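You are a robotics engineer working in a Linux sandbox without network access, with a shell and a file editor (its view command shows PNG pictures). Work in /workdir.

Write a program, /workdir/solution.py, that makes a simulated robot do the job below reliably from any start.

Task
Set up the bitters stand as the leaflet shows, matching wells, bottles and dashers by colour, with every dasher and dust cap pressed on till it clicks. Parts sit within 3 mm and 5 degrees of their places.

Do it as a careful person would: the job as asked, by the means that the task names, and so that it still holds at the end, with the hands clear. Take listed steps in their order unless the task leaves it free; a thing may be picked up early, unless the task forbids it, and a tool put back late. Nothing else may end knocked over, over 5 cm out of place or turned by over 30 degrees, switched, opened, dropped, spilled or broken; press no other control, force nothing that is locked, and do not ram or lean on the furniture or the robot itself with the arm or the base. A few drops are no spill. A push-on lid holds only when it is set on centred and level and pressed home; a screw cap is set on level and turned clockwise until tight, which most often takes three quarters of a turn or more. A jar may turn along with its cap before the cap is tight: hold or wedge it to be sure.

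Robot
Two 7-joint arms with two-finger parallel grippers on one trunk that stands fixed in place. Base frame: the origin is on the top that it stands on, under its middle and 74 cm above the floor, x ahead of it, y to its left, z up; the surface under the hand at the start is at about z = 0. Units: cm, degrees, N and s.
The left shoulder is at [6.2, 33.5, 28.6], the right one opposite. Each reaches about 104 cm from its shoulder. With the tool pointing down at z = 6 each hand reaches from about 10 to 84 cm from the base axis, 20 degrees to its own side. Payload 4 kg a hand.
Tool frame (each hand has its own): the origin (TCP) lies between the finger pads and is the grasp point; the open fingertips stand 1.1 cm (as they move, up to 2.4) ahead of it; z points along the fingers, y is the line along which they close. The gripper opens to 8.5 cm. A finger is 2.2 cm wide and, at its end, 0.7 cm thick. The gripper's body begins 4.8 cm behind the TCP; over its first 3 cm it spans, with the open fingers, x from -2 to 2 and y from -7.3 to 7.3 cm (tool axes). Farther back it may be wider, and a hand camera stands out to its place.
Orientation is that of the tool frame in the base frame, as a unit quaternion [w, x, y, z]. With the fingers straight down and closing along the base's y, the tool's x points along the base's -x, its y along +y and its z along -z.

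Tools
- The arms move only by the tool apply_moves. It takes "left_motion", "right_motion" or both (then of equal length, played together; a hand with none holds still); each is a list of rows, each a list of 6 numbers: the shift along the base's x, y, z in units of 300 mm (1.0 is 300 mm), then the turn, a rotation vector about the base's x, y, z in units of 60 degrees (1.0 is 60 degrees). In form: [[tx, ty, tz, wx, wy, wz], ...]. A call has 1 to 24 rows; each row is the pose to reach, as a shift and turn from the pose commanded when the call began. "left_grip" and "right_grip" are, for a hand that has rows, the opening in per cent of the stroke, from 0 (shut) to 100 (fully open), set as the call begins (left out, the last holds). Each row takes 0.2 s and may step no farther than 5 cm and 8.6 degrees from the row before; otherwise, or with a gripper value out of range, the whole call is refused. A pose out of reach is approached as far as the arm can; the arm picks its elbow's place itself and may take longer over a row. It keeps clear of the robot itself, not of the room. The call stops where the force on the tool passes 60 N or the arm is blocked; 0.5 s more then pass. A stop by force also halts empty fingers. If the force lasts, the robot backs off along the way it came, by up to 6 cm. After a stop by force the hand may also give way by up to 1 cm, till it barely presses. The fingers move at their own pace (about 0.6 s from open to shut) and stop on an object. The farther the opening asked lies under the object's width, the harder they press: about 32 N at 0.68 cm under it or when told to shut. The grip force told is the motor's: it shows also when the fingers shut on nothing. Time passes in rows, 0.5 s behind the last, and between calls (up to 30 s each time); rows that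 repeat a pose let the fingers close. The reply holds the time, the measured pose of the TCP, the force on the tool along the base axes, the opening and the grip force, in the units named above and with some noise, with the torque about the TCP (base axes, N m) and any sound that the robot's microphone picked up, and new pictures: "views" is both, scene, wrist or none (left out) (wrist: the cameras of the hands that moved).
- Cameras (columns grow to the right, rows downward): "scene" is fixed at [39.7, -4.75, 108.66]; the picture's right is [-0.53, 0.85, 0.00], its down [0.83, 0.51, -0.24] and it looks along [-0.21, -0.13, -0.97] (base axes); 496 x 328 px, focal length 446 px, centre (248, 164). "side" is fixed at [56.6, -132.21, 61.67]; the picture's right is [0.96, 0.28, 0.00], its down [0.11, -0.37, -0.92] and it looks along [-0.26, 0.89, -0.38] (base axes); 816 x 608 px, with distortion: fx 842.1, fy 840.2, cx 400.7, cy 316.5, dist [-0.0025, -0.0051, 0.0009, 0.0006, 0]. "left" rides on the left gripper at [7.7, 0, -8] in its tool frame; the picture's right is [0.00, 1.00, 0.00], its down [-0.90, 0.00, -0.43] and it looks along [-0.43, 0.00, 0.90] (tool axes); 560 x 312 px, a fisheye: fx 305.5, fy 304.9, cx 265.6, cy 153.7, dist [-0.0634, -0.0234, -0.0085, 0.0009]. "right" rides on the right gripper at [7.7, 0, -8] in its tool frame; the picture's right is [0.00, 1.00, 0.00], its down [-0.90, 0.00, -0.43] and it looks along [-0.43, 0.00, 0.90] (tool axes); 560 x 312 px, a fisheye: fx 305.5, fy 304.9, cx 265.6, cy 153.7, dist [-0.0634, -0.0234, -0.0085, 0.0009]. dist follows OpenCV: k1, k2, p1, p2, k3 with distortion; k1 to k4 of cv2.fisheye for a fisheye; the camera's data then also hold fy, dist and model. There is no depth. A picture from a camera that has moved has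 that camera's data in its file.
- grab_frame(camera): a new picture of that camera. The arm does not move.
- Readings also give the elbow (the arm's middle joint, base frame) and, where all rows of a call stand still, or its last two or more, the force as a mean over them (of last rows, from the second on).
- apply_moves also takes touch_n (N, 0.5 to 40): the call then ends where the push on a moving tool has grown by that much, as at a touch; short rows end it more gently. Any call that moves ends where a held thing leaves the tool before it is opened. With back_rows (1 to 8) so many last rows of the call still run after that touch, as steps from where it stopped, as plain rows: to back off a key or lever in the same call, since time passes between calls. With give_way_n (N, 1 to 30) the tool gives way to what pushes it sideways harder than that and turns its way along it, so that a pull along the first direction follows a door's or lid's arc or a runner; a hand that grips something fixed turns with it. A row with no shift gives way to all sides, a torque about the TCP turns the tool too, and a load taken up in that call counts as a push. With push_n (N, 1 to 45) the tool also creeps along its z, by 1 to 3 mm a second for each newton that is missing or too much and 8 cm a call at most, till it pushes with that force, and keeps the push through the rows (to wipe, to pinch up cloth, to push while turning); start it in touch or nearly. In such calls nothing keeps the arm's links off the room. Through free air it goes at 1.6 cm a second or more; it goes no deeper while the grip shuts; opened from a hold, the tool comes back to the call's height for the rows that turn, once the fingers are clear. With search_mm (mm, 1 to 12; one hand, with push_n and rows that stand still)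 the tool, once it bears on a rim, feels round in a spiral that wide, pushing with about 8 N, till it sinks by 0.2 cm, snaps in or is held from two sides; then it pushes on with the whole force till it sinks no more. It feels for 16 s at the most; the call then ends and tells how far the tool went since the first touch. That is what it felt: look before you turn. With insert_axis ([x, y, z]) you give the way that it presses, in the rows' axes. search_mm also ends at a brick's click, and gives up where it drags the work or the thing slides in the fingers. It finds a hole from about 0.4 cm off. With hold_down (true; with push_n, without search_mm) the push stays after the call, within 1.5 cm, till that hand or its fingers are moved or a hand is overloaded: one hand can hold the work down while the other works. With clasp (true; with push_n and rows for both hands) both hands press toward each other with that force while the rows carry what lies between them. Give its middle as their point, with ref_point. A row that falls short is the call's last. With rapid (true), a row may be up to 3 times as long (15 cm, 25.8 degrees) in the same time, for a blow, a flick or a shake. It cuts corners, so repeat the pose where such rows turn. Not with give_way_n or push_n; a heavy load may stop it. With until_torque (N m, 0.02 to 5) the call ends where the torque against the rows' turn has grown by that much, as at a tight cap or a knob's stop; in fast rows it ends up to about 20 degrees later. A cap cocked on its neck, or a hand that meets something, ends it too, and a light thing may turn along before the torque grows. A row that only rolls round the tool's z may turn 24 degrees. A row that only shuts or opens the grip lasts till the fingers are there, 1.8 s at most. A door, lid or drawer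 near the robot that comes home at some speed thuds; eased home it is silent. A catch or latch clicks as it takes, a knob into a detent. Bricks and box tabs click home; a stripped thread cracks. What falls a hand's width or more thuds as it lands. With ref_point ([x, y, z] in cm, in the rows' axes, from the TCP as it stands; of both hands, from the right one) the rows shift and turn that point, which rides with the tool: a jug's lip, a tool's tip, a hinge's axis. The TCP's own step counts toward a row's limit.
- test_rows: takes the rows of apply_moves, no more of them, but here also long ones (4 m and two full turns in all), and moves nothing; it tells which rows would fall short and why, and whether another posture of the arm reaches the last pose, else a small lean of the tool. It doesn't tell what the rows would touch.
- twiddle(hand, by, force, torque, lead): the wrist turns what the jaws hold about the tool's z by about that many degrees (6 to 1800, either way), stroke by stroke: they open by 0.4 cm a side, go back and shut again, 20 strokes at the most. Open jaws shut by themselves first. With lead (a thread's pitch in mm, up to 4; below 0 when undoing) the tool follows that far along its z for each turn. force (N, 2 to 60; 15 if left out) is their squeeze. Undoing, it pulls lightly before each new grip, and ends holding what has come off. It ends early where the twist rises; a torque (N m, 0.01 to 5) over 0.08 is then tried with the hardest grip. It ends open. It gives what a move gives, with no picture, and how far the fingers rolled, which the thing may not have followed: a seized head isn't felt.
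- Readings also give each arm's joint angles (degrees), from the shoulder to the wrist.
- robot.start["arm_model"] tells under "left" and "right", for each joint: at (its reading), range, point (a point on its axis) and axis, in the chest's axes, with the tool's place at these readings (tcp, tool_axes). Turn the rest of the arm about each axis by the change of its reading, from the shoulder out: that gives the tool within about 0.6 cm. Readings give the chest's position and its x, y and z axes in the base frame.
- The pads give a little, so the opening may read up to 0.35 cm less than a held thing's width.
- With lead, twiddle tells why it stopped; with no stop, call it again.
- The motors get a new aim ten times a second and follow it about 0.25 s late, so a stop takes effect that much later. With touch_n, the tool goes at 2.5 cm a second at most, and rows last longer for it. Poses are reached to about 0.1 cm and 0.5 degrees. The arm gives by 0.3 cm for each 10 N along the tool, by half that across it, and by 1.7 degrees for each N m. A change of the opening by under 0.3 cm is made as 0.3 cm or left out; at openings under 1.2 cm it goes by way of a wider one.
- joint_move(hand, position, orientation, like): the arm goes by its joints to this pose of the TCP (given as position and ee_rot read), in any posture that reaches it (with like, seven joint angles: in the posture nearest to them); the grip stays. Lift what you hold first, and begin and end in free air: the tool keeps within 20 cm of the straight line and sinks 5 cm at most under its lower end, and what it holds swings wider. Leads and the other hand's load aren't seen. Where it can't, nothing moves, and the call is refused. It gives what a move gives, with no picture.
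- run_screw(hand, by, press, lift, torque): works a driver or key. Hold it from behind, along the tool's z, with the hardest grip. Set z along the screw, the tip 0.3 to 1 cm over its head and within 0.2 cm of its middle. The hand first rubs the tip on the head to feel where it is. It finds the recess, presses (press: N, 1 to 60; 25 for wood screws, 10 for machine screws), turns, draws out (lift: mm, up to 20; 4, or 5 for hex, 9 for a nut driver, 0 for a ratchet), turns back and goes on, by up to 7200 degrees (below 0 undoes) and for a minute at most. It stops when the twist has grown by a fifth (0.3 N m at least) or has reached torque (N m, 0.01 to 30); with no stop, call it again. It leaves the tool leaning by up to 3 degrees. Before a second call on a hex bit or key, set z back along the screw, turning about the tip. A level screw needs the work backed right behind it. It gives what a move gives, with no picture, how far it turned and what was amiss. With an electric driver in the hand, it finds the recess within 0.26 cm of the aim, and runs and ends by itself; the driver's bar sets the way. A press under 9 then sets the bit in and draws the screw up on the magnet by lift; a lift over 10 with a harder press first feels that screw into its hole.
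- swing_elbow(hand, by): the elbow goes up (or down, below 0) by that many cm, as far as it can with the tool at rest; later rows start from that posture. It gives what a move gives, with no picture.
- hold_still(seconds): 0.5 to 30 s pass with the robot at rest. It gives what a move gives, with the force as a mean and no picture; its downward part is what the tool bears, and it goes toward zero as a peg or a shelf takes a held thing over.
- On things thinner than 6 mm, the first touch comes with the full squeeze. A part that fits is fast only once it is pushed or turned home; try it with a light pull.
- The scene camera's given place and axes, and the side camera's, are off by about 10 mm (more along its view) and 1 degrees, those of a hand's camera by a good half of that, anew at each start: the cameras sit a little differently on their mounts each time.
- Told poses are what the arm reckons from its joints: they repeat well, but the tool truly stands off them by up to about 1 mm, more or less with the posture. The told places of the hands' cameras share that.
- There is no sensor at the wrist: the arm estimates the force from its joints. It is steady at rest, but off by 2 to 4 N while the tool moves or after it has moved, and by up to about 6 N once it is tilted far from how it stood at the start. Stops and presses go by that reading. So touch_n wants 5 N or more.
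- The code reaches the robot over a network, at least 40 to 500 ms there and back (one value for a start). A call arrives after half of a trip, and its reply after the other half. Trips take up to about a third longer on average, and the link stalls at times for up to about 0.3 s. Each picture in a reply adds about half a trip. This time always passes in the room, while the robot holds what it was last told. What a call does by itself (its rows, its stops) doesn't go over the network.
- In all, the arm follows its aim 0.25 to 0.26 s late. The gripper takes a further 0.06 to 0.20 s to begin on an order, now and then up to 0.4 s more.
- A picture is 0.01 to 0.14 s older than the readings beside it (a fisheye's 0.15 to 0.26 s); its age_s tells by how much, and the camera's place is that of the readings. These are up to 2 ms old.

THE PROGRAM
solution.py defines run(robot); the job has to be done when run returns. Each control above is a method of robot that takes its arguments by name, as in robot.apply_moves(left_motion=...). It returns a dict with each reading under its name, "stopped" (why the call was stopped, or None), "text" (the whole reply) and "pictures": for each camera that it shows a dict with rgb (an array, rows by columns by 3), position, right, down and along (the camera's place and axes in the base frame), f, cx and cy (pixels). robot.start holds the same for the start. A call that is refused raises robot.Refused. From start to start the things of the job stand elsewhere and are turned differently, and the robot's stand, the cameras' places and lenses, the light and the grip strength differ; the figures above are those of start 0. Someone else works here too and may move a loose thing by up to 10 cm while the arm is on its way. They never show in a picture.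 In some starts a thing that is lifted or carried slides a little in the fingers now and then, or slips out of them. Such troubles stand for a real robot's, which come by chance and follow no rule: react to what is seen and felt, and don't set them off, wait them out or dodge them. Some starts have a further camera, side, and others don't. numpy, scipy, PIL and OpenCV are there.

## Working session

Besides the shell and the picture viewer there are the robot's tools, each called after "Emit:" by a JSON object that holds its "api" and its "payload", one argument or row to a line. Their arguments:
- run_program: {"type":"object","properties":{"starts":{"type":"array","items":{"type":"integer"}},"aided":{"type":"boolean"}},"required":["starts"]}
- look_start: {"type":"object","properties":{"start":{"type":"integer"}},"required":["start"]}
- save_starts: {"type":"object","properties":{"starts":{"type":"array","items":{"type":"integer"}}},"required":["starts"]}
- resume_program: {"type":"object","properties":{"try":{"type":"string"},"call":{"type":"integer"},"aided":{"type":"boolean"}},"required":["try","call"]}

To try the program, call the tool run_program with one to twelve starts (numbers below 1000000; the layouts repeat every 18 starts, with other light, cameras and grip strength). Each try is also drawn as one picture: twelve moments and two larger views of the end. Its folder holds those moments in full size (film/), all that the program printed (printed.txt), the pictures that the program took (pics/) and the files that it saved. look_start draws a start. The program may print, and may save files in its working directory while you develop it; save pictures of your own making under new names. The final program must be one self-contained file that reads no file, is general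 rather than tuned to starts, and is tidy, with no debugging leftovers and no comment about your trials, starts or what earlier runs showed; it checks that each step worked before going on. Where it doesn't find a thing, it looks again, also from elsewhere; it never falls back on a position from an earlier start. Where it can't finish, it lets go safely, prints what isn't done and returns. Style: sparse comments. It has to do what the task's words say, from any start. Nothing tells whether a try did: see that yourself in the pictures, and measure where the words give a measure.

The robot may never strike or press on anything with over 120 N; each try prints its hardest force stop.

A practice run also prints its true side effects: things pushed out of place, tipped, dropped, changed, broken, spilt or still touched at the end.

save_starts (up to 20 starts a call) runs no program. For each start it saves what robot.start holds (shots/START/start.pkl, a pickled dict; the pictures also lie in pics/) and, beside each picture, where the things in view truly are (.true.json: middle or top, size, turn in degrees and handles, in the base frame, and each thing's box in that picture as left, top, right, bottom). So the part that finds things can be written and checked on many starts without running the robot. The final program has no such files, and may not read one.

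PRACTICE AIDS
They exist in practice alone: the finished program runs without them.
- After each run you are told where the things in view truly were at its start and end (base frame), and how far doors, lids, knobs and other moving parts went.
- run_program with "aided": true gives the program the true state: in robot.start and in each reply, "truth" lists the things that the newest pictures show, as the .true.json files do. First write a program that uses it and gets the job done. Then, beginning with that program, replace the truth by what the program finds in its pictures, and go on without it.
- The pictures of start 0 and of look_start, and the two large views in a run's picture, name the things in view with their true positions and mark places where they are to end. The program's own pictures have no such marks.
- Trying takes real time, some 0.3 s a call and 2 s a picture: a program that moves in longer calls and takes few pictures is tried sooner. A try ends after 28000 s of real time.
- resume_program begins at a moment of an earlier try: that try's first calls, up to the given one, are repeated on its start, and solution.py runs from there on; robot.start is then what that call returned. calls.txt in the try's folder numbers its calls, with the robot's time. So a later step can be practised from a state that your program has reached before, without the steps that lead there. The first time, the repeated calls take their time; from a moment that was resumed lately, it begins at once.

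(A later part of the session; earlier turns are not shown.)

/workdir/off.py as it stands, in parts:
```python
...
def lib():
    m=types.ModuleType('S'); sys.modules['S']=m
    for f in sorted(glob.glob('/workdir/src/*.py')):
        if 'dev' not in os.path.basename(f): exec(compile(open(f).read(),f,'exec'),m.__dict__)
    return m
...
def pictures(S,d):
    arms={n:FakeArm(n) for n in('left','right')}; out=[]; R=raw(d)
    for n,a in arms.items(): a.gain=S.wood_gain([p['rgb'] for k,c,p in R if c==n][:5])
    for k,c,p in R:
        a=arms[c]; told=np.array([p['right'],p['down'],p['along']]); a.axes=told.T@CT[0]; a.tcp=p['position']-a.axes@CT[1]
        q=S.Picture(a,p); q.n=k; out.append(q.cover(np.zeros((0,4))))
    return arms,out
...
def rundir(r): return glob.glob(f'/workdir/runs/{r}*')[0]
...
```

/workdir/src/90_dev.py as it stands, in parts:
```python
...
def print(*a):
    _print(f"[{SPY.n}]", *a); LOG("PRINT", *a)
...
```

View /workdir/runs/045_start206/film.png

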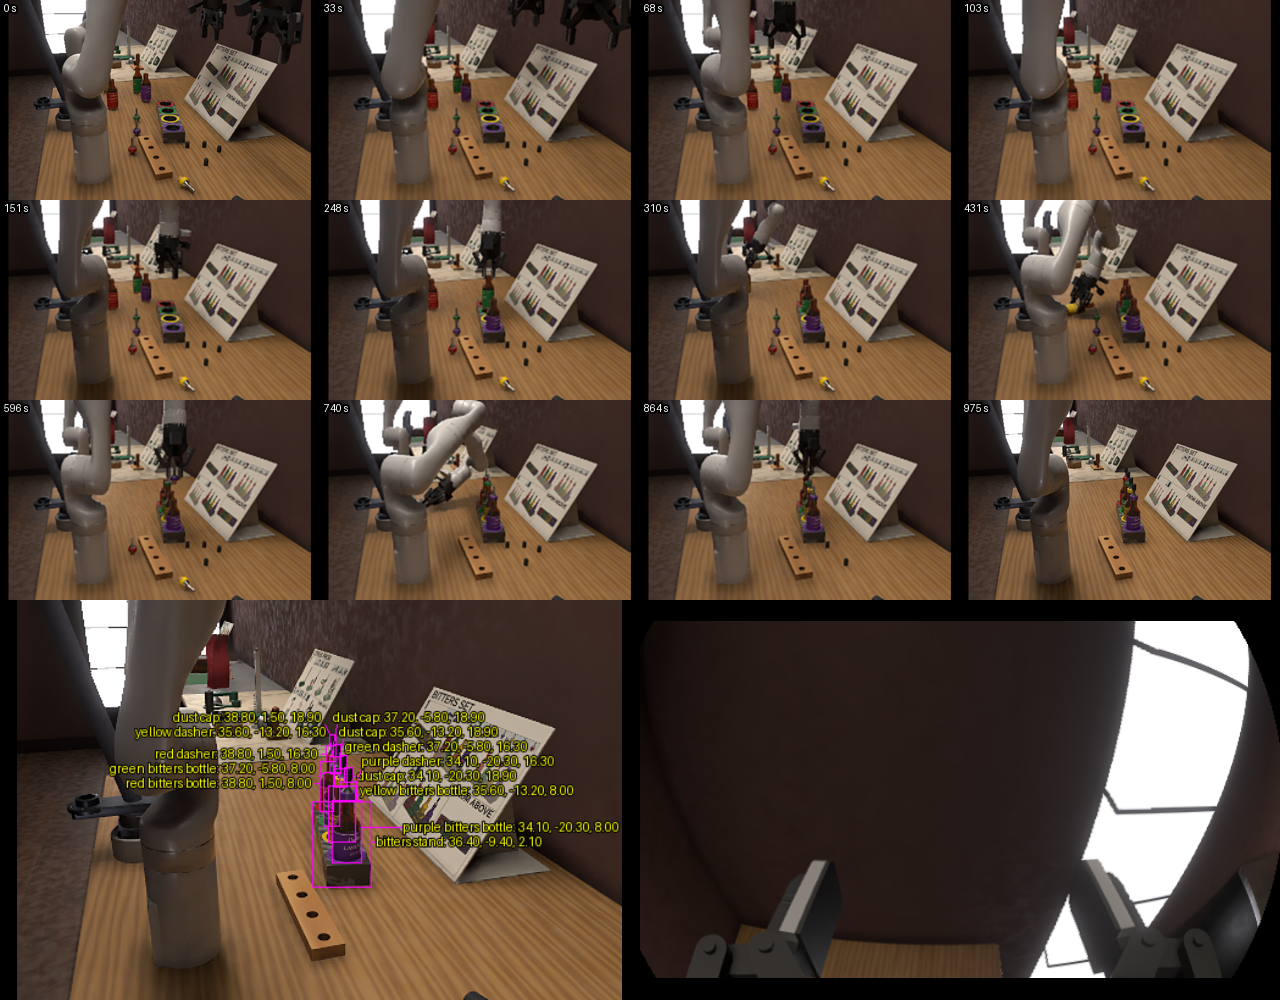

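```bash
cd /workdir && cat runs/045_start206/printed.txt && cat runs/045_start204/printed.txt && cp solution.py /workdir/final_v1.py.bak && md5sum solution.py && for d in runs/045_*; do echo $d $(grep -c -i snap $d/calls.txt); done; head -5 runs/045_start206/calls.txt
```

```text
Setback: the yellow bottle slipped out of the fingers.
Setback: the green bottle slipped out of the fingers.
b0cefbb7d349dd83f6f1c584822784a4  solution.py
runs/045_start200 0
runs/045_start201 0
runs/045_start202 0
runs/045_start203 0
runs/045_start204 0
runs/045_start205 0
runs/045_start206 0
runs/045_start207 0
1 0.2 s grab_frame
2 0.4 s grab_frame
3 1.7 s apply_moves
4 2.8 s apply_moves
5 3.8 s apply_moves
```

Emit:
{"api": "run_program", "payload": {
  "starts": [208,209,210,211,212,213,214,215],
  "aided": false
}}

```text
start 208: the program ran to its end; ended at 948 s after 607 calls; force stops 0; side effects: none; picture: runs/046_start208/film.png
truly, at the start (base frame, cm): bitters stand middle [41.2, 7.2, 2.1], turned -8.0 degrees; red bitters bottle middle [26.0, -12.1, 6.8], turned 8.0 degrees; green bitters bottle middle [12.8, -8.4, 6.8], turned -126.0 degrees; yellow bitters bottle middle [8.0, -16.7, 6.8], turned 73.0 degrees; purple bitters bottle middle [15.3, -0.1, 6.8], turned 12.0 degrees; red dasher middle [50.2, -5.4, 3.6], turned 178.0 degrees; dust cap middle [57.5, -10.7, 1.1], turned -100.0 degrees; green dasher middle [55.1, -15.1, 3.0], turned 94.0 degrees; dust cap middle [63.7, -0.7, 1.1], turned 155.0 degrees; yellow dasher middle [64.2, -8.8, 3.0], turned 72.0 degrees; dust cap middle [67.7, 10.6, 1.1], turned -14.0 degrees; purple dasher middle [43.2, -14.7, 1.4], turned 2.0 degrees; dust cap middle [71.3, 19.1, 1.1], turned 106.0 degrees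; leaflet middle [42.3, 28.0, 13.3], turned 11.0 degrees; drying block middle [47.3, -5.3, 1.0], turned -2.0 degrees
truly, at the end (base frame, cm): bitters stand middle [41.2, 7.2, 2.1], turned -8.0 degrees; red bitters bottle middle [30.3, 8.8, 8.0], turned 5.0 degrees; green bitters bottle middle [37.5, 7.7, 8.0], turned -142.0 degrees; yellow bitters bottle middle [44.9, 6.6, 8.0], turned 73.0 degrees; purple bitters bottle middle [52.3, 5.6, 8.0], turned 12.0 degrees; red dasher middle [30.3, 8.8, 16.3], turned 178.0 degrees; dust cap middle [52.3, 5.6, 18.9], turned -100.0 degrees; green dasher middle [37.5, 7.7, 16.3], turned 108.0 degrees; dust cap middle [44.9, 6.6, 18.9], turned 156.0 degrees; yellow dasher middle [44.9, 6.6, 16.3], turned 72.0 degrees; dust cap middle [30.3, 8.8, 18.9], turned -15.0 degrees; purple dasher middle [52.3, 5.6, 16.3], turned -47.0 degrees; dust cap middle [37.5, 7.7, 18.9], turned 106.0 degrees
Setback: the green dasher slipped out of the fingers.
Setback: no dust cap is within reach.

start 209: the program ran to its end; ended at 838 s after 451 calls; force stops 0; side effects: none; picture: runs/046_start209/film.png
truly, at the start (base frame, cm): bitters stand middle [33.6, -9.8, 2.1], turned -98.0 degrees; red bitters bottle middle [13.3, 3.8, 6.8], turned 23.0 degrees; green bitters bottle middle [29.7, 21.5, 6.8], turned 0.0 degrees; yellow bitters bottle middle [17.1, 31.0, 6.8], turned 131.0 degrees; purple bitters bottle middle [21.1, 3.4, 6.8], turned 12.0 degrees; red dasher middle [4.5, -18.5, 3.0], turned -101.0 degrees; dust cap middle [23.7, -16.7, 1.1], turned -3.0 degrees; green dasher middle [23.8, -11.9, 3.0], turned -39.0 degrees; dust cap middle [23.9, -31.1, 1.1], turned -27.0 degrees; yellow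 dasher middle [22.1, -44.3, 3.0], turned -137.0 degrees; dust cap middle [31.8, -32.0, 1.1], turned 170.0 degrees; purple dasher middle [16.0, -24.6, 3.6], turned 87.0 degrees; dust cap middle [42.3, -42.6, 1.1], turned 56.0 degrees; leaflet middle [55.6, -0.3, 13.3], turned -92.0 degrees; nozzle middle [31.3, -58.6, 2.5], turned 172.0 degrees; nozzle rest middle [31.3, -59.5, 0.7], turned -90.0 degrees
truly, at the end (base frame, cm): bitters stand middle [33.7, -9.9, 2.1], turned -98.0 degrees; red bitters bottle middle [35.2, 1.1, 8.0], turned 23.0 degrees; green bitters bottle middle [34.1, -6.2, 8.0], turned 14.0 degrees; yellow bitters bottle middle [33.1, -13.6, 8.0], turned -154.0 degrees; purple bitters bottle middle [32.2, -20.9, 8.0], turned 11.0 degrees; red dasher middle [35.2, 1.1, 16.3], turned -101.0 degrees; dust cap middle [35.2, 1.1, 18.9], turned -3.0 degrees; green dasher middle [34.1, -6.2, 16.3], turned -39.0 degrees; dust cap middle [34.1, -6.2, 18.9], turned 3.0 degrees; yellow dasher middle [33.1, -13.6, 16.3], turned -137.0 degrees; dust cap middle [33.1, -13.6, 18.9], turned 171.0 degrees; purple dasher middle [32.2, -20.9, 16.3], turned 117.0 degrees; dust cap middle [32.2, -20.9, 18.9], turned 71.0 degrees

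start 210: the program ran to its end; ended at 897 s after 543 calls; force stops 0; side effects: none; picture: runs/046_start210/film.png
truly, at the start (base frame, cm): bitters stand middle [36.0, -15.5, 2.1], turned -84.0 degrees; red bitters bottle middle [11.7, 5.8, 6.8], turned -86.0 degrees; green bitters bottle middle [39.8, 22.5, 6.8], turned -61.0 degrees; yellow bitters bottle middle [12.2, 18.0, 6.8], turned 106.0 degrees; purple bitters bottle middle [26.1, 5.0, 6.8], turned 4.0 degrees; red dasher middle [26.3, -32.8, 1.4], turned -92.0 degrees; dust cap middle [32.9, -41.8, 1.1], turned 75.0 degrees; green dasher middle [28.1, -21.2, 1.4], turned -60.0 degrees; dust cap middle [38.8, -39.7, 1.1], turned 58.0 degrees; yellow dasher middle [28.7, -37.6, 3.0], turned 50.0 degrees; dust cap middle [46.2, -44.7, 1.1], turned -178.0 degrees; purple dasher middle [18.6, -29.4, 3.6], turned 86.0 degrees; dust cap middle [27.3, -49.2, 1.1], turned -24.0 degrees; leaflet middle [56.3, -20.4, 13.3], turned -90.0 degrees; nozzle middle [36.3, -68.6, 2.5], turned 172.0 degrees; blue button middle [27.6, -64.0, 0.9], turned -90.0 degrees
truly, at the end (base frame, cm): bitters stand middle [36.0, -15.5, 2.1], turned -84.0 degrees; red bitters bottle middle [34.9, -4.6, 8.0], turned -71.0 degrees; green bitters bottle middle [35.6, -12.0, 8.0], turned -60.0 degrees; yellow bitters bottle middle [36.5, -19.1, 8.0], turned 106.0 degrees; purple bitters bottle middle [37.3, -26.7, 8.0], turned 5.0 degrees; red dasher middle [34.9, -4.6, 16.3], turned -64.0 degrees; dust cap middle [36.5, -19.1, 18.9], turned 90.0 degrees; green dasher middle [35.6, -12.0, 16.3], turned -131.0 degrees; dust cap middle [34.9, -4.6, 18.9], turned 58.0 degrees; yellow dasher middle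 [36.5, -19.1, 16.3], turned 51.0 degrees; dust cap middle [37.3, -26.7, 18.9], turned -132.0 degrees; purple dasher middle [37.3, -26.7, 16.3], turned 86.0 degrees; dust cap middle [35.6, -12.0, 18.9], turned -8.0 degrees

start 211: the program ran to its end; ended at 738 s after 459 calls; force stops 0; side effects: none; picture: runs/046_start211/film.png
truly, at the start (base frame, cm): bitters stand middle [41.0, 3.8, 2.1], turned -92.0 degrees; red bitters bottle middle [24.7, 28.2, 6.8], turned -90.0 degrees; green bitters bottle middle [30.2, 38.1, 6.8], turned -137.0 degrees; yellow bitters bottle middle [15.3, 28.1, 6.8], turned 150.0 degrees; purple bitters bottle middle [29.3, 15.7, 6.8], turned -171.0 degrees; red dasher middle [10.6, -10.8, 3.6], turned 92.0 degrees; dust cap middle [32.7, -20.3, 1.1], turned 89.0 degrees; green dasher middle [10.2, 0.7, 3.6], turned 92.0 degrees; dust cap middle [21.7, -17.2, 1.1], turned 126.0 degrees; yellow dasher middle [23.1, -34.7, 3.0], turned 146.0 degrees; dust cap middle [36.7, -21.4, 1.1], turned 55.0 degrees; purple dasher middle [20.5, -9.7, 3.0], turned -82.0 degrees; dust cap middle [39.4, -16.8, 1.1], turned -12.0 degrees; leaflet middle [60.7, 2.9, 13.3], turned -93.0 degrees; nozzle middle [36.3, -48.6, 2.5], turned 172.0 degrees; nozzle rest middle [36.3, -49.5, 0.7], turned -90.0 degrees
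truly, at the end (base frame, cm): bitters stand middle [41.0, 3.8, 2.1], turned -92.0 degrees; red bitters bottle middle [41.5, 15.0, 8.0], turned -90.0 degrees; green bitters bottle middle [41.2, 7.6, 8.0], turned -137.0 degrees; yellow bitters bottle middle [40.9, 0.1, 8.0], turned 150.0 degrees; purple bitters bottle middle [40.6, -7.2, 8.0], turned 174.0 degrees; red dasher middle [41.5, 15.0, 16.3], turned 152.0 degrees; dust cap middle [40.9, 0.1, 18.9], turned 89.0 degrees; green dasher middle [41.2, 7.6, 16.3], turned 92.0 degrees; dust cap middle [40.6, -7.2, 18.9], turned 124.0 degrees; yellow dasher middle [40.9, 0.1, 16.3], turned 71.0 degrees; dust cap middle [41.2, 7.6, 18.9], turned 56.0 degrees; purple dasher middle [40.6, -7.2, 16.3], turned -82.0 degrees; dust cap middle [41.5, 15.0, 18.9], turned -13.0 degrees

start 212: the program ran to its end; ended at 934 s after 507 calls; force stops 0; side effects: none; picture: runs/046_start212/film.png
truly, at the start (base frame, cm): bitters stand middle [32.0, 11.8, 2.1], turned 89.0 degrees; red bitters bottle middle [2.7, 18.4, 6.8], turned 31.0 degrees; green bitters bottle middle [31.9, 39.0, 6.8], turned -139.0 degrees; yellow bitters bottle middle [23.2, 41.7, 6.8], turned -53.0 degrees; purple bitters bottle middle [12.8, 23.0, 6.8], turned 136.0 degrees; red dasher middle [15.1, -15.3, 3.6], turned 84.0 degrees; dust cap middle [35.6, -20.4, 1.1], turned 148.0 degrees; green dasher middle [9.7, 5.4, 3.0], turned 82.0 degrees; dust cap middle [26.4, -12.7, 1.1], turned -126.0 degrees; yellow dasher middle [16.5, -29.4, 1.3], turned 173.0 degrees; dust cap middle [24.4, -3.5, 1.1], turned 68.0 degrees; purple dasher middle [15.7, -9.5, 3.6], turned 84.0 degrees; dust cap middle [35.9, -11.4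, 1.1], turned 168.0 degrees; leaflet middle [49.1, 15.7, 13.3], turned -85.0 degrees; drying block middle [15.4, -12.4, 1.0], turned -96.0 degrees; nozzle middle [31.3, -43.6, 2.5], turned 172.0 degrees
truly, at the end (base frame, cm): bitters stand middle [32.0, 11.8, 2.1], turned 89.0 degrees; red bitters bottle middle [31.9, 0.8, 8.0], turned 32.0 degrees; green bitters bottle middle [31.9, 8.2, 8.0], turned -139.0 degrees; yellow bitters bottle middle [32.1, 15.5, 8.0], turned -38.0 degrees; purple bitters bottle middle [32.2, 23.0, 8.0], turned 135.0 degrees; red dasher middle [31.9, 0.8, 16.3], turned 84.0 degrees; dust cap middle [32.1, 15.5, 18.9], turned 178.0 degrees; green dasher middle [31.9, 8.2, 16.3], turned 82.0 degrees; dust cap middle [31.9, 8.2, 18.9], turned -126.0 degrees; yellow dasher middle [32.1, 15.5, 16.3], turned 131.0 degrees; dust cap middle [32.2, 23.0, 18.9], turned 83.0 degrees; purple dasher middle [32.2, 23.0, 16.3], turned 9.0 degrees; dust cap middle [31.9, 0.8, 18.9], turned 168.0 degrees

start 213: the program ran to its end; ended at 782 s after 459 calls; force stops 0; side effects: none; picture: runs/046_start213/film.png
truly, at the start (base frame, cm): bitters stand middle [38.2, -5.9, 2.1], turned -71.0 degrees; red bitters bottle middle [13.4, 9.3, 6.8], turned 33.0 degrees; green bitters bottle middle [42.2, 18.3, 6.8], turned -30.0 degrees; yellow bitters bottle middle [7.9, 23.4, 6.8], turned -79.0 degrees; purple bitters bottle middle [34.9, 17.1, 6.8], turned -88.0 degrees; red dasher middle [4.6, -24.6, 3.0], turned -72.0 degrees; dust cap middle [31.8, -27.7, 1.1], turned 90.0 degrees; green dasher middle [16.0, -11.6, 3.0], turned 170.0 degrees; dust cap middle [31.8, -34.6, 1.1], turned -129.0 degrees; yellow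 dasher middle [17.7, -25.0, 3.0], turned 87.0 degrees; dust cap middle [36.6, -24.8, 1.1], turned 96.0 degrees; purple dasher middle [23.6, -20.4, 3.6], turned 92.0 degrees; dust cap middle [43.3, -36.1, 1.1], turned 9.0 degrees; nozzle middle [36.3, -58.6, 2.5], turned 172.0 degrees; nozzle rest middle [36.3, -59.5, 0.7], turned -90.0 degrees; blue button middle [27.6, -54.0, 0.9], turned -90.0 degrees
truly, at the end (base frame, cm): bitters stand middle [38.2, -5.9, 2.1], turned -71.0 degrees; red bitters bottle middle [34.5, 4.6, 8.0], turned 15.0 degrees; green bitters bottle middle [36.9, -2.5, 8.0], turned -45.0 degrees; yellow bitters bottle middle [39.5, -9.3, 8.0], turned -169.0 degrees; purple bitters bottle middle [41.9, -16.3, 8.0], turned -88.0 degrees; red dasher middle [34.5, 4.6, 16.3], turned 3.0 degrees; dust cap middle [36.9, -2.5, 18.9], turned 87.0 degrees; green dasher middle [36.9, -2.5, 16.3], turned 169.0 degrees; dust cap middle [39.5, -9.3, 18.9], turned -115.0 degrees; yellow dasher middle [39.5, -9.3, 16.3], turned 117.0 degrees; dust cap middle [34.5, 4.6, 18.9], turned 96.0 degrees; purple dasher middle [41.9, -16.3, 16.3], turned 94.0 degrees; dust cap middle [41.9, -16.3, 18.9], turned 8.0 degrees

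start 214: the program ran to its end; ended at 814 s after 501 calls; force stops 0; side effects: none; picture: runs/046_start214/film.png
truly, at the start (base frame, cm): bitters stand middle [37.1, 2.7, 2.1], turned -74.0 degrees; red bitters bottle middle [10.3, 21.5, 6.8], turned 52.0 degrees; green bitters bottle middle [23.8, 28.1, 6.8], turned -8.0 degrees; yellow bitters bottle middle [29.0, 36.9, 6.8], turned -93.0 degrees; purple bitters bottle middle [17.3, 11.5, 6.8], turned -87.0 degrees; red dasher middle [22.3, -19.9, 3.6], turned 90.0 degrees; dust cap middle [33.0, -16.3, 1.1], turned 141.0 degrees; green dasher middle [25.6, 1.6, 3.0], turned -16.0 degrees; dust cap middle [26.0, -34.0, 1.1], turned -108.0 degrees; yellow dasher middle [13.3, -27.8, 3.0], turned -48.0 degrees; dust cap middle [37.7, -18.7, 1.1], turned -148.0 degrees; purple dasher middle [11.6, -1.8, 3.0], turned 140.0 degrees; dust cap middle [48.2, -28.9, 1.1], turned -163.0 degrees; leaflet middle [59.0, 0.0, 13.3], turned -90.0 degrees; drying block middle [22.3, -17.0, 1.0], turned -90.0 degrees; nozzle middle [36.3, -48.6, 2.5], turned 172.0 degrees
truly, at the end (base frame, cm): bitters stand middle [37.1, 2.7, 2.1], turned -74.0 degrees; red bitters bottle middle [34.0, 13.5, 8.0], turned 47.0 degrees; green bitters bottle middle [36.2, 6.3, 8.0], turned -9.0 degrees; yellow bitters bottle middle [38.1, -0.7, 8.0], turned -92.0 degrees; purple bitters bottle middle [40.1, -8.0, 8.0], turned -90.0 degrees; red dasher middle [34.0, 13.5, 16.3], turned 90.0 degrees; dust cap middle [34.0, 13.5, 18.9], turned 142.0 degrees; green dasher middle [36.2, 6.3, 16.3], turned -16.0 degrees; dust cap middle [40.1, -8.0, 18.9], turned 155.0 degrees; yellow dasher middle [38.1,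 -0.7, 16.3], turned -84.0 degrees; dust cap middle [36.2, 6.3, 18.9], turned -148.0 degrees; purple dasher middle [40.1, -8.0, 16.3], turned 144.0 degrees; dust cap middle [38.1, -0.7, 18.9], turned -163.0 degrees
Setback: the fingers did not close on the black dust cap.

start 215: the program ran to its end; ended at 1231 s after 727 calls; force stops 0; side effects: none; picture: runs/046_start215/film.png
truly, at the start (base frame, cm): bitters stand middle [47.4, 5.0, 2.1], turned 4.0 degrees; red bitters bottle middle [27.6, -24.6, 6.8], turned -80.0 degrees; green bitters bottle middle [11.4, 5.1, 6.8], turned 90.0 degrees; yellow bitters bottle middle [6.2, -15.6, 6.8], turned -166.0 degrees; purple bitters bottle middle [25.4, 9.7, 6.8], turned 126.0 degrees; red dasher middle [74.9, -4.7, 3.0], turned -14.0 degrees; dust cap middle [54.2, -2.6, 1.1], turned -120.0 degrees; green dasher middle [50.5, -2.6, 1.3], turned 2.0 degrees; dust cap middle [76.3, 0.5, 1.1], turned 148.0 degrees; yellow dasher middle [68.5, -9.3, 3.6], turned -173.0 degrees; dust cap middle [70.6, -2.9, 1.1], turned -76.0 degrees; purple dasher middle [56.0, -2.9, 1.3], turned -1.0 degrees; dust cap middle [71.8, 9.1, 1.1], turned -129.0 degrees; leaflet middle [46.5, 28.0, 13.3], turned 0.0 degrees; drying block middle [59.9, -10.3, 1.0], turned 7.0 degrees
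truly, at the end (base frame, cm): bitters stand middle [47.4, 5.0, 2.1], turned 4.0 degrees; red bitters bottle middle [36.4, 4.1, 8.0], turned -80.0 degrees; green bitters bottle middle [43.7, 4.7, 8.0], turned 90.0 degrees; yellow bitters bottle middle [51.1, 5.2, 8.0], turned -165.0 degrees; purple bitters bottle middle [58.5, 5.9, 8.0], turned 126.0 degrees; red dasher middle [36.4, 4.1, 16.3], turned -44.0 degrees; dust cap middle [36.4, 4.1, 18.9], turned -113.0 degrees; green dasher middle [43.7, 4.7, 16.3], turned -18.0 degrees; dust cap middle [58.5, 5.9, 18.9], turned 134.0 degrees; yellow dasher middle [51.1, 5.2, 16.3], turned 175.0 degrees; dust cap middle [51.1, 5.2, 18.9], turned -76.0 degrees; purple dasher middle [58.5, 5.9, 16.3], turned 124.0 degrees; dust cap middle [43.7, 4.7, 18.9], turned -127.0 degrees
Setback: the purple dasher slipped out of the fingers.
```

```bash
cd /workdir && ls runs/046_start208 runs/046_start208/film && ls runs/046_start208/pics | wc -l && ls runs/046_start208/pics | grep png | tail -75 | tr '\n' ' ' && grep -n hold_still runs/046_start208/calls.txt; cat src/90_dev.py | head -120
```

```text
runs/046_start208:
calls.txt
film
film.png
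pics
printed.txt
solution.py

runs/046_start208/film:
00_0s.png
01_33s.png
02_67s.png
03_103s.png
04_147s.png
05_248s.png
06_308s.png
07_426s.png
08_589s.png
09_728s.png
10_853s.png
11_948s.png
230
205_left.png 208_left.png 218_left.png 220_left.png 228_left.png 233_left.png 236_left.png 246_left.png 248_left.png 256_left.png 262_left.png 265_left.png 272_left.png 275_left.png 284_left.png 291_left.png 294_left.png 308_left.png 319_right.png 322_right.png 325_right.png 328_right.png 331_right.png 336_right.png 339_right.png 347_right.png 349_right.png 359_right.png 365_right.png 368_right.png 377_right.png 391_right.png 395_right.png 403_right.png 415_right.png 418_right.png 426_right.png 428_right.png 441_right.png 447_right.png 452_right.png 464_right.png 476_right.png 479_right.png 486_right.png 488_right.png 498_right.png 505_right.png 508_right.png 512_right.png 515_right.png 525_left.png 529_left.png 533_left.png 541_left.png 543_left.png 551_left.png 556_left.png 560_left.png 567_left.png 569_left.png 578_left.png 584_left.png 587_left.png 595_left.png 597_left.png 606_left.png 614_left.png 617_left.png 625_left.png 627_left.png 636_left.png 645_left.png 650_left.png 655_left.png 261:261 398.9 s hold_still
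263:263 402.5 s hold_still
450:450 712.4 s hold_still
451:451 713.9 s hold_still
import pickle, time, traceback, os, glob, copy
np.set_printoptions(precision=2, suppress=True, linewidth=200)
class Spy:
    def __init__(s, robot):
        s.r, s.n, s.t, s.Refused = robot, 0, 0.0, robot.Refused
        s.start = robot.start
    def __getattr__(s, name):
        f = getattr(s.r, name)
        def call(**k):
            s.n += 1
            r = f(**k); s.t = r.get("t", s.t)
            odd = [l for l in r["text"].splitlines() if l.startswith("heard") or "leant" in l]
            if name == "apply_moves" and JOB.room.wall is not None:
                for a in JOB.arms:
                    d = JOB.room.wall[1] - np.dot(r[a.name + "_elbow"], JOB.room.wall[0])
                    if d < 3 and a.name + "_motion" in k: LOG("elbow near wall", a.name, r[a.name + "_elbow"], round(d, 1))
            if r.get("stopped") and "as much as was asked" not in r["stopped"]: odd.append(r["stopped"])
            if odd and name != "test_rows": LOG(name, *odd)
            if name == "test_rows" and "fall short" in r["text"]: LOG("test_rows", r["text"][:150].replace("\n", " "))
            return r
        return call
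def LOG(*a):
    with open("log.txt", "a") as f: _print(f"[{SPY.n} {SPY.t:.0f}s]", *a, file=f)
_print = print
def print(*a):
    _print(f"[{SPY.n}]", *a); LOG("PRINT", *a)
def _state(job):
    r = job.room
    parts = [(p.kind.name, p.colour, p.foot, p.axis, next((c for (k, c), q in r.home.items() if q is p), None)) for p in r.parts]
    return dict(stand=r.stand, block=r.block, leaflet=r.leaflet, wall=r.wall, clutter=r.clutter, tall=r.tall, bare=r.bare, parts=parts,
                arms=[(a.mount, a.gain) for a in job.arms], busy=job.busy and job.busy.name, model=SPY.start["arm_model"], t=SPY.t, n=SPY.n)
_step, _look, _run = Job.step, Eyes.look, run
def step(job, kind):
    pickle.dump(_state(job), open(f"state_{SPY.n:04d}.pkl", "wb")); t0 = time.process_time()
    _step(job, kind)
Job.step = step
def look(eyes, arm):
    p = _look(eyes, arm); pickle.dump((_state(JOB), arm.opening, arm.load and (arm.load.kind.name, arm.load.colour, arm.load.foot, arm.load.axis)), open(f"pics/{SPY.n:03d}.pkl" if os.path.isdir("pics") else f"look_{SPY.n:03d}.pkl", "wb"))
    return p
Eyes.look = look
_init = Job.__init__
def init(job, robot):
    global JOB; JOB = job; _init(job, robot)
Job.__init__ = init
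def run(robot):
    global SPY; SPY = Spy(robot); t0 = time.time()
    if robot.start["t"] > 1:
        st = pickle.load(open(open("/workdir/resume.txt").read().strip(), "rb")); SPY.n = st["n"]
        SPY.start = dict(SPY.hold_still(seconds=0.5), arm_model=st["model"])
        _prepare = Job.prepare
        def prepare(job):
            if job.calibrated: return _prepare(job)
            job.calibrated = True
            r = job.room; K = {k.name: k for k in KINDS}
            for k in "stand block leaflet wall clutter bare tall".split(): setattr(r, k, st.get(k, r.tall))
            for kind, colour, foot, axis, well in st["parts"]:
                r.parts.append(Part(K[kind], colour, foot, axis))
                if well: r.home[K[kind], well] = r.parts[-1]; r.pressed.add((K[kind], well))
            for a, (m, g) in zip(job.arms, st["arms"]):
                a.mount, a.gain = m, g
                if a.name == st["busy"]: job.busy = a
            r.settle_arms()
        Job.prepare = prepare
    try: _run(SPY)
    except Exception as e:
        print("CRASH", repr(e), [(f.name, f.lineno) for f in traceback.extract_tb(e.__traceback__)][-5:]); LOG(traceback.format_exc())
    print(f"end: home {len(JOB.room.home)}, sim {SPY.t:.0f}s real {time.time() - t0:.0f}s cpu {time.process_time():.0f}s")
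```

View /workdir/runs/046_start208/film.png

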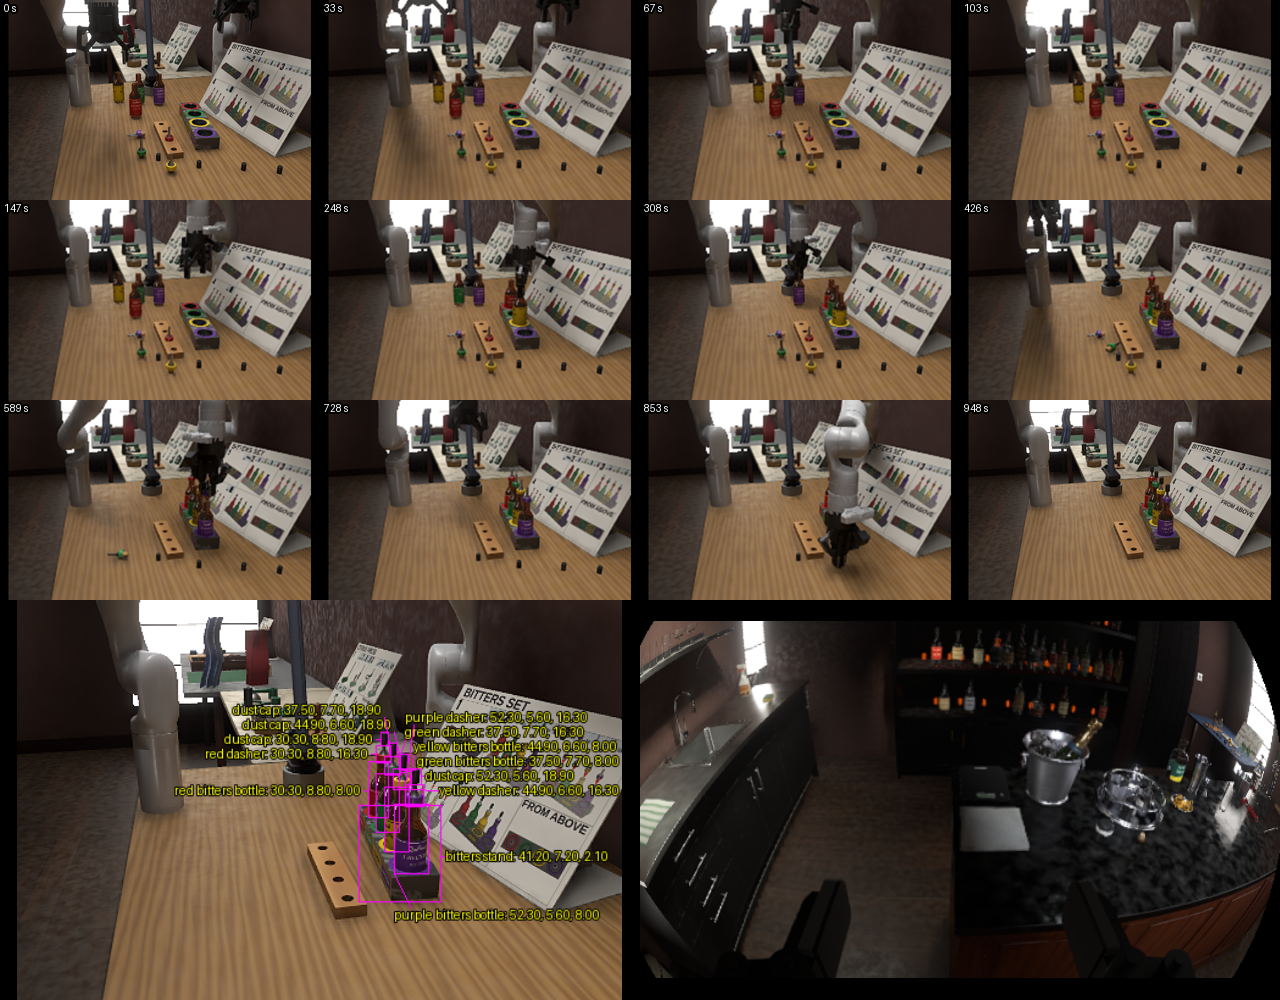

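```bash
cd /workdir && cat off.py && cat py && cat runs/046_start208/pics/262_left.json | head -c 900; echo; ls runs/046_start208/pics | grep png | tr '\n' ' '; sed -n 255,310p runs/046_start208/calls.txt | tr '\n' ';'; echo; sed -n 440,500p runs/046_start208/calls.txt | tr '\n' ';'
```

```text
"offline helpers: recorded runs"
import sys, glob, pickle, os, importlib, types, time
import numpy as np, cv2
from dev import load, tile, save
np.set_printoptions(precision=2,suppress=True,linewidth=200)
def lib():
    m=types.ModuleType('S'); sys.modules['S']=m
    for f in sorted(glob.glob('/workdir/src/*.py')):
        if 'dev' not in os.path.basename(f): exec(compile(open(f).read(),f,'exec'),m.__dict__)
    return m
RUNS={int(d.split('start')[1]):d for d in glob.glob('/workdir/runs/01[456]_start*')}
def raw(d):
    fs=sorted(f for f in glob.glob(d+'/pics/*.png') if f.endswith(('left.png','right.png')))
    return [(int(os.path.basename(f).split('_')[0]),'left' if 'left' in os.path.basename(f) else 'right',load(f)) for f in fs]
def things(d): return pickle.load(open(d+'/truth.pkl','rb'))
class FakeArm:
    def __init__(s,name): s.name=name; s.mount=np.zeros(6); s.gain=None; s.opening=8.5; s.load=None; s.shoulder=np.array([6.2,33.5 if name=='left' else -33.5,28.6])
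_c,_s=np.cos(np.radians(25.3)),np.sin(np.radians(25.3))
def camtool():
    st=pickle.load(open('/workdir/shots/0/start.pkl','rb')); p=st['pictures']['right']
    from scipy.spatial.transform import Rotation as R
    A=R.from_quat(np.roll(st['right_ee_rot'],-1)).as_matrix()
    return np.array([p['right'],p['down'],p['along']])@A,(np.array(p['position'])-st['right_position'])@A
CT=camtool()
def pictures(S,d):
    arms={n:FakeArm(n) for n in('left','right')}; out=[]; R=raw(d)
    for n,a in arms.items(): a.gain=S.wood_gain([p['rgb'] for k,c,p in R if c==n][:5])
    for k,c,p in R:
        a=arms[c]; told=np.array([p['right'],p['down'],p['along']]); a.axes=told.T@CT[0]; a.tcp=p['position']-a.axes@CT[1]
        q=S.Picture(a,p); q.n=k; out.append(q.cover(np.zeros((0,4))))
    return arms,out
def true_parts(S,T):
    out=[]
    for t in T:
        n=t['name']; c=np.array(t['centre'],float)
        k=S.BOTTLE if 'bottle' in n else S.DASHER if 'dasher' in n else S.CAP if n=='dust cap' else None
        if k is None: continue
        h={'bottle':13.5,'dasher':5.9,'dust cap':2.1}[k.name]/2
        ax=S.UP.copy() if t['tilt']<30 else S.heading(t['yaw']+90)
        p=S.Part(k,n.split()[0] if k is not S.CAP else 'black',c-h*ax,ax)
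        if p.upright: p.foot[2]=t['foot_top_z'][0]
        if not any(q.kind is k and S.length(q.foot-p.foot)<.5 for q in out): out.append(p)
    return out
def place(T,n):
    t=[t for t in T if t['name']==n]
    return np.r_[t[0]['centre'][:2],t[0]['yaw']] if t else None
def calibrated(S,s):
    M=pickle.load(open('/workdir/mounts.pkl','rb')); arms,P=pictures(S,RUNS[s])
    for n,a in arms.items(): a.mount=M[s][n]
    return arms,P,things(RUNS[s])
def crop(p,c,r,size=140,marks=()):
    uv=p.project(np.array(c)); k=size/2/(r*305/np.linalg.norm(c-p.position))
    A=np.array([[k,0,size/2-k*uv[0]],[0,k,size/2-k*uv[1]]]); im=cv2.warpAffine(np.clip(p.rgb*1.2,0,255).astype('u1'),A,(size,size),flags=cv2.INTER_CUBIC)
    for pts,col in marks:
        for q in np.atleast_2d(pts): cv2.circle(im,tuple((A@[*q,1]*8).round().astype(int)),4,col,-1,cv2.LINE_AA,3)
    return im
def phase_a(P): return [p for a in {p.arm for p in P} for p in [q for q in P if q.arm is a][:5]]
def rundir(r): return glob.glob(f'/workdir/runs/{r}*')[0]
def room_of(S,st,start=None):
    class R: pass
    r=R(); r.start=dict(pickle.load(open('/workdir/shots/0/start.pkl','rb')),arm_model=st['model']); arms=[S.Arm(r,n) for n in('left','right')]
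    room=S.Room(arms); K={k.name:k for k in S.KINDS}
    for k in "stand block leaflet wall clutter bare tall".split(): setattr(room,k,st.get(k,room.tall))
    for kind,colour,foot,axis,well in st['parts']:
        room.parts.append(S.Part(K[kind],colour,foot,axis))
        if well: room.home[K[kind],well]=room.parts[-1]
    for a,(m,g) in zip(arms,st['arms']): a.mount,a.gain=m,g
    if room.wall is not None: room.settle_arms()
    return room,arms
def looks(d): return sorted(int(os.path.basename(f)[:-4]) for f in glob.glob(d+'/pics/*.pkl'))
def look(S,r,n):
    "picture and room at look n of run r"
    d=rundir(r); k=looks(d).index(n)
    fs=sorted((f for f in glob.glob(d+'/pics/*.png') if not os.path.basename(f).startswith('000') and f.endswith(('left.png','right.png'))),key=lambda f:int(os.path.basename(f).split('_')[0]))
    p=load(fs[k]); name='left' if 'left' in os.path.basename(fs[k]) else 'right'
    st,opening,ld=pickle.load(open(f'{d}/pics/{n:03d}.pkl','rb')); room,arms=room_of(S,st)
    a=FakeArm(name); a.mount,a.gain=st['arms'][name=='right']; a.opening=opening
    told=np.array([p['right'],p['down'],p['along']]); a.axes=told.T@CT[0]; a.tcp=p['position']-a.axes@CT[1]
    if ld:
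        a.load=S.Part({k.name:k for k in S.KINDS}[ld[0]],*ld[1:]); a.carried=lambda:S.replace(a.load,foot=a.tcp+a.axes@a.load.foot,axis=a.axes@a.load.axis)
    return S.Picture(a,p),room
def setpose(S,arm,pose):
    from scipy.spatial.transform import Rotation as R
    arm.pose=arm.unwound(pose); arm.reply=dict(arm.reply); arm.reply[arm.name+'_position']=arm.pose[:3]; arm.reply[arm.name+'_elbow']=arm.elbow(arm.pose)
    arm.reply[arm.name+'_ee_rot']=np.roll(R.from_matrix(S.attitude(arm.pose)).as_quat(),1); arm.can_follow=lambda p:True
def state_before(r,n):
    f=[f for f in sorted(glob.glob(rundir(r)+'/state_*.pkl')) if int(f[-8:-4])<=n][-1]; return pickle.load(open(f,'rb'))
#!/bin/bash
PYTHONPATH=$PYTHONPATH:/workdir exec python3 "$@"
{"position": [55.57, 0.02, 27.51], "right": [0.706, -0.7082, 0.0044], "down": [-0.6406, -0.6359, 0.4304], "along": [-0.302, -0.3067, -0.9026], "f": 305.5, "cx": 265.6, "cy": 153.7, "fy": 304.9, "dist": [-0.0634, -0.0234, -0.0085, 0.0009], "model": "fisheye", "age_s": 0.221}
000_left.png 000_right.png 000_scene.png 000_side.png 001_left.png 002_right.png 007_left.png 012_left.png 016_left.png 021_left.png 025_right.png 031_right.png 036_right.png 041_right.png 055_right.png 058_right.png 062_right.png 066_right.png 070_right.png 074_right.png 080_right.png 086_right.png 092_right.png 104_left.png 109_left.png 119_left.png 125_left.png 131_left.png 137_left.png 144_left.png 149_left.png 152_left.png 160_left.png 162_left.png 170_left.png 176_left.png 179_left.png 188_left.png 190_left.png 198_left.png 205_left.png 208_left.png 218_left.png 220_left.png 228_left.png 233_left.png 236_left.png 246_left.png 248_left.png 256_left.png 262_left.png 265_left.png 272_left.png 275_left.png 284_left.png 291_left.png 294_left.png 308_left.png 319_right.png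 322_right.png 325_right.png 328_right.png 331_right.png 336_right.png 339_right.png 347_right.png 349_right.png 359_right.png 365_right.png 368_right.png 377_right.png 391_right.png 395_right.png 403_right.png 415_right.png 418_right.png 426_right.png 428_right.png 441_right.png 447_right.png 452_right.png 464_right.png 476_right.png 479_right.png 486_right.png 488_right.png 498_right.png 505_right.png 508_right.png 512_right.png 515_right.png 525_left.png 529_left.png 533_left.png 541_left.png 543_left.png 551_left.png 556_left.png 560_left.png 567_left.png 569_left.png 578_left.png 584_left.png 587_left.png 595_left.png 597_left.png 606_left.png 614_left.png 617_left.png 625_left.png 627_left.png 636_left.png 645_left.png 650_left.png 655_left.png 255 391.9 s apply_moves;256 392.0 s grab_frame;257 393.9 s apply_moves;258 395.6 s apply_moves;259 395.8 s test_rows;260 397.4 s apply_moves;261 398.9 s hold_still;262 400.9 s apply_moves;263 402.5 s hold_still;264 403.4 s swing_elbow;265 403.5 s test_rows;266 405.3 s apply_moves;267 407.1 s apply_moves;268 408.7 s apply_moves;269 408.8 s grab_frame;270 409.1 s test_rows;271 410.1 s apply_moves;272 411.9 s apply_moves;273 413.8 s apply_moves;274 415.4 s apply_moves;275 415.5 s test_rows;276 419.7 s apply_moves;277 421.8 s swing_elbow;278 425.9 s apply_moves;279 426.0 s grab_frame;280 426.2 s test_rows;281 428.2 s apply_moves;282 428.3 s grab_frame;283 428.4 s test_rows;284 432.0 s apply_moves;285 432.1 s grab_frame;286 432.2 s test_rows;287 437.4 s apply_moves;288 437.5 s grab_frame;289 437.7 s test_rows;290 439.9 s apply_moves;291 440.2 s grab_frame;292 449.9 s test_rows;293 452.5 s apply_moves;294 452.6 s test_rows;295 452.7 s grab_frame;296 454.9 s apply_moves;297 458.3 s apply_moves;298 458.4 s grab_frame;299 460.1 s apply_moves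;300 461.9 s apply_moves;301 462.1 s test_rows;302 464.5 s apply_moves;303 467.3 s apply_moves;304 468.8 s swing_elbow;305 468.9 s test_rows;306 468.9 s grab_frame;307 471.2 s apply_moves;308 471.3 s grab_frame;309 472.7 s apply_moves;310 476.5 s apply_moves;
440 678.2 s grab_frame;441 679.5 s apply_moves;442 683.3 s apply_moves;443 685.2 s apply_moves;444 687.0 s apply_moves;445 688.8 s apply_moves;446 689.8 s apply_moves;447 691.6 s apply_moves;448 693.8 s apply_moves;449 693.9 s grab_frame;450 712.4 s hold_still;451 713.9 s hold_still;452 714.0 s test_rows;453 718.0 s apply_moves;454 722.0 s apply_moves;455 723.3 s swing_elbow;456 723.4 s grab_frame;457 723.5 s test_rows;458 725.3 s apply_moves;459 725.4 s grab_frame;460 725.5 s test_rows;461 728.3 s apply_moves;462 728.4 s grab_frame;463 728.5 s test_rows;464 733.3 s apply_moves;465 733.4 s grab_frame;466 733.6 s test_rows;467 739.0 s apply_moves;468 744.3 s apply_moves;469 745.3 s swing_elbow;470 745.5 s test_rows;471 747.3 s apply_moves;472 748.7 s apply_moves;473 750.2 s apply_moves;474 751.6 s apply_moves;475 751.7 s grab_frame;476 760.9 s test_rows;477 763.5 s apply_moves;478 763.6 s test_rows;479 763.7 s grab_frame;480 766.3 s apply_moves;481 768.7 s apply_moves;482 768.8 s grab_frame;483 770.0 s apply_moves;484 771.2 s apply_moves;485 773.0 s apply_moves;486 773.2 s test_rows;487 776.0 s apply_moves;488 779.5 s apply_moves;489 779.6 s test_rows;490 779.7 s grab_frame;491 782.0 s apply_moves;492 782.1 s grab_frame;493 783.3 s apply_moves;494 787.1 s apply_moves;495 789.2 s apply_moves;496 791.0 s apply_moves;497 792.0 s apply_moves;498 793.8 s apply_moves;499 795.5 s apply_moves;500 795.6 s grab_frame;
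```

```bash
cd /workdir && cat > /tmp/r208.py <<'E'
from off import *
S=lib(); d=rundir('046_start208')
calls=[l.split() for l in open(d+'/calls.txt')]
grabs=[int(c[0]) for c in calls if c[-1]=='grab_frame']
fake,P=pictures(S,d); P=[p for p in P if p.n>0]
print(len(grabs),len(P))
for g,p in zip(grabs,P): p.call=g
print([(p.call,p.arm.name[0],np.round(p.tcp).astype(int).tolist()) for p in P if p.call<140 or 260<p.call<300 or 450<p.call<480])
E
./py /tmp/r208.py
```

```text
111 111
[(1, 'l', [42, 18, 34]), (2, 'r', [49, -23, 28]), (6, 'l', [42, 18, 37]), (10, 'l', [42, 18, 37]), (14, 'l', [42, 18, 37]), (18, 'l', [42, 18, 37]), (21, 'r', [49, -23, 37]), (26, 'r', [49, -23, 37]), (30, 'r', [49, -23, 37]), (34, 'r', [49, -23, 37]), (45, 'r', [52, -20, 36]), (48, 'r', [40, -23, 34]), (51, 'r', [40, -28, 32]), (54, 'r', [28, -6, 30]), (57, 'r', [42, 7, 24]), (61, 'r', [47, 6, 18]), (66, 'r', [37, 8, 24]), (71, 'r', [37, 8, 18]), (76, 'r', [46, 6, 24]), (85, 'l', [52, 20, 36]), (89, 'l', [28, 6, 30]), (98, 'l', [41, 7, 24]), (103, 'l', [46, 6, 18]), (108, 'l', [36, 8, 24]), (114, 'l', [36, 8, 18]), (120, 'l', [46, 6, 24]), (124, 'l', [26, -12, 21]), (127, 'l', [26, -12, 13]), (134, 'l', [30, 9, 23]), (136, 'l', [30, 9, 19]), (269, 'l', [41, 7, 27]), (279, 'r', [57, -28, 36]), (282, 'r', [43, -32, 34]), (285, 'r', [43, -36, 32]), (288, 'r', [34, -12, 30]), (291, 'r', [41, 7, 27]), (295, 'r', [64, -9, 19]), (298, 'r', [64, -9, 4]), (456, 'r', [48, -24, 36]), (459, 'r', [40, -27, 34]), (462, 'r', [27, -7, 30]), (465, 'r', [41, 7, 27]), (475, 'l', [41, 7, 27]), (479, 'l', [68, 11, 19])]
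```

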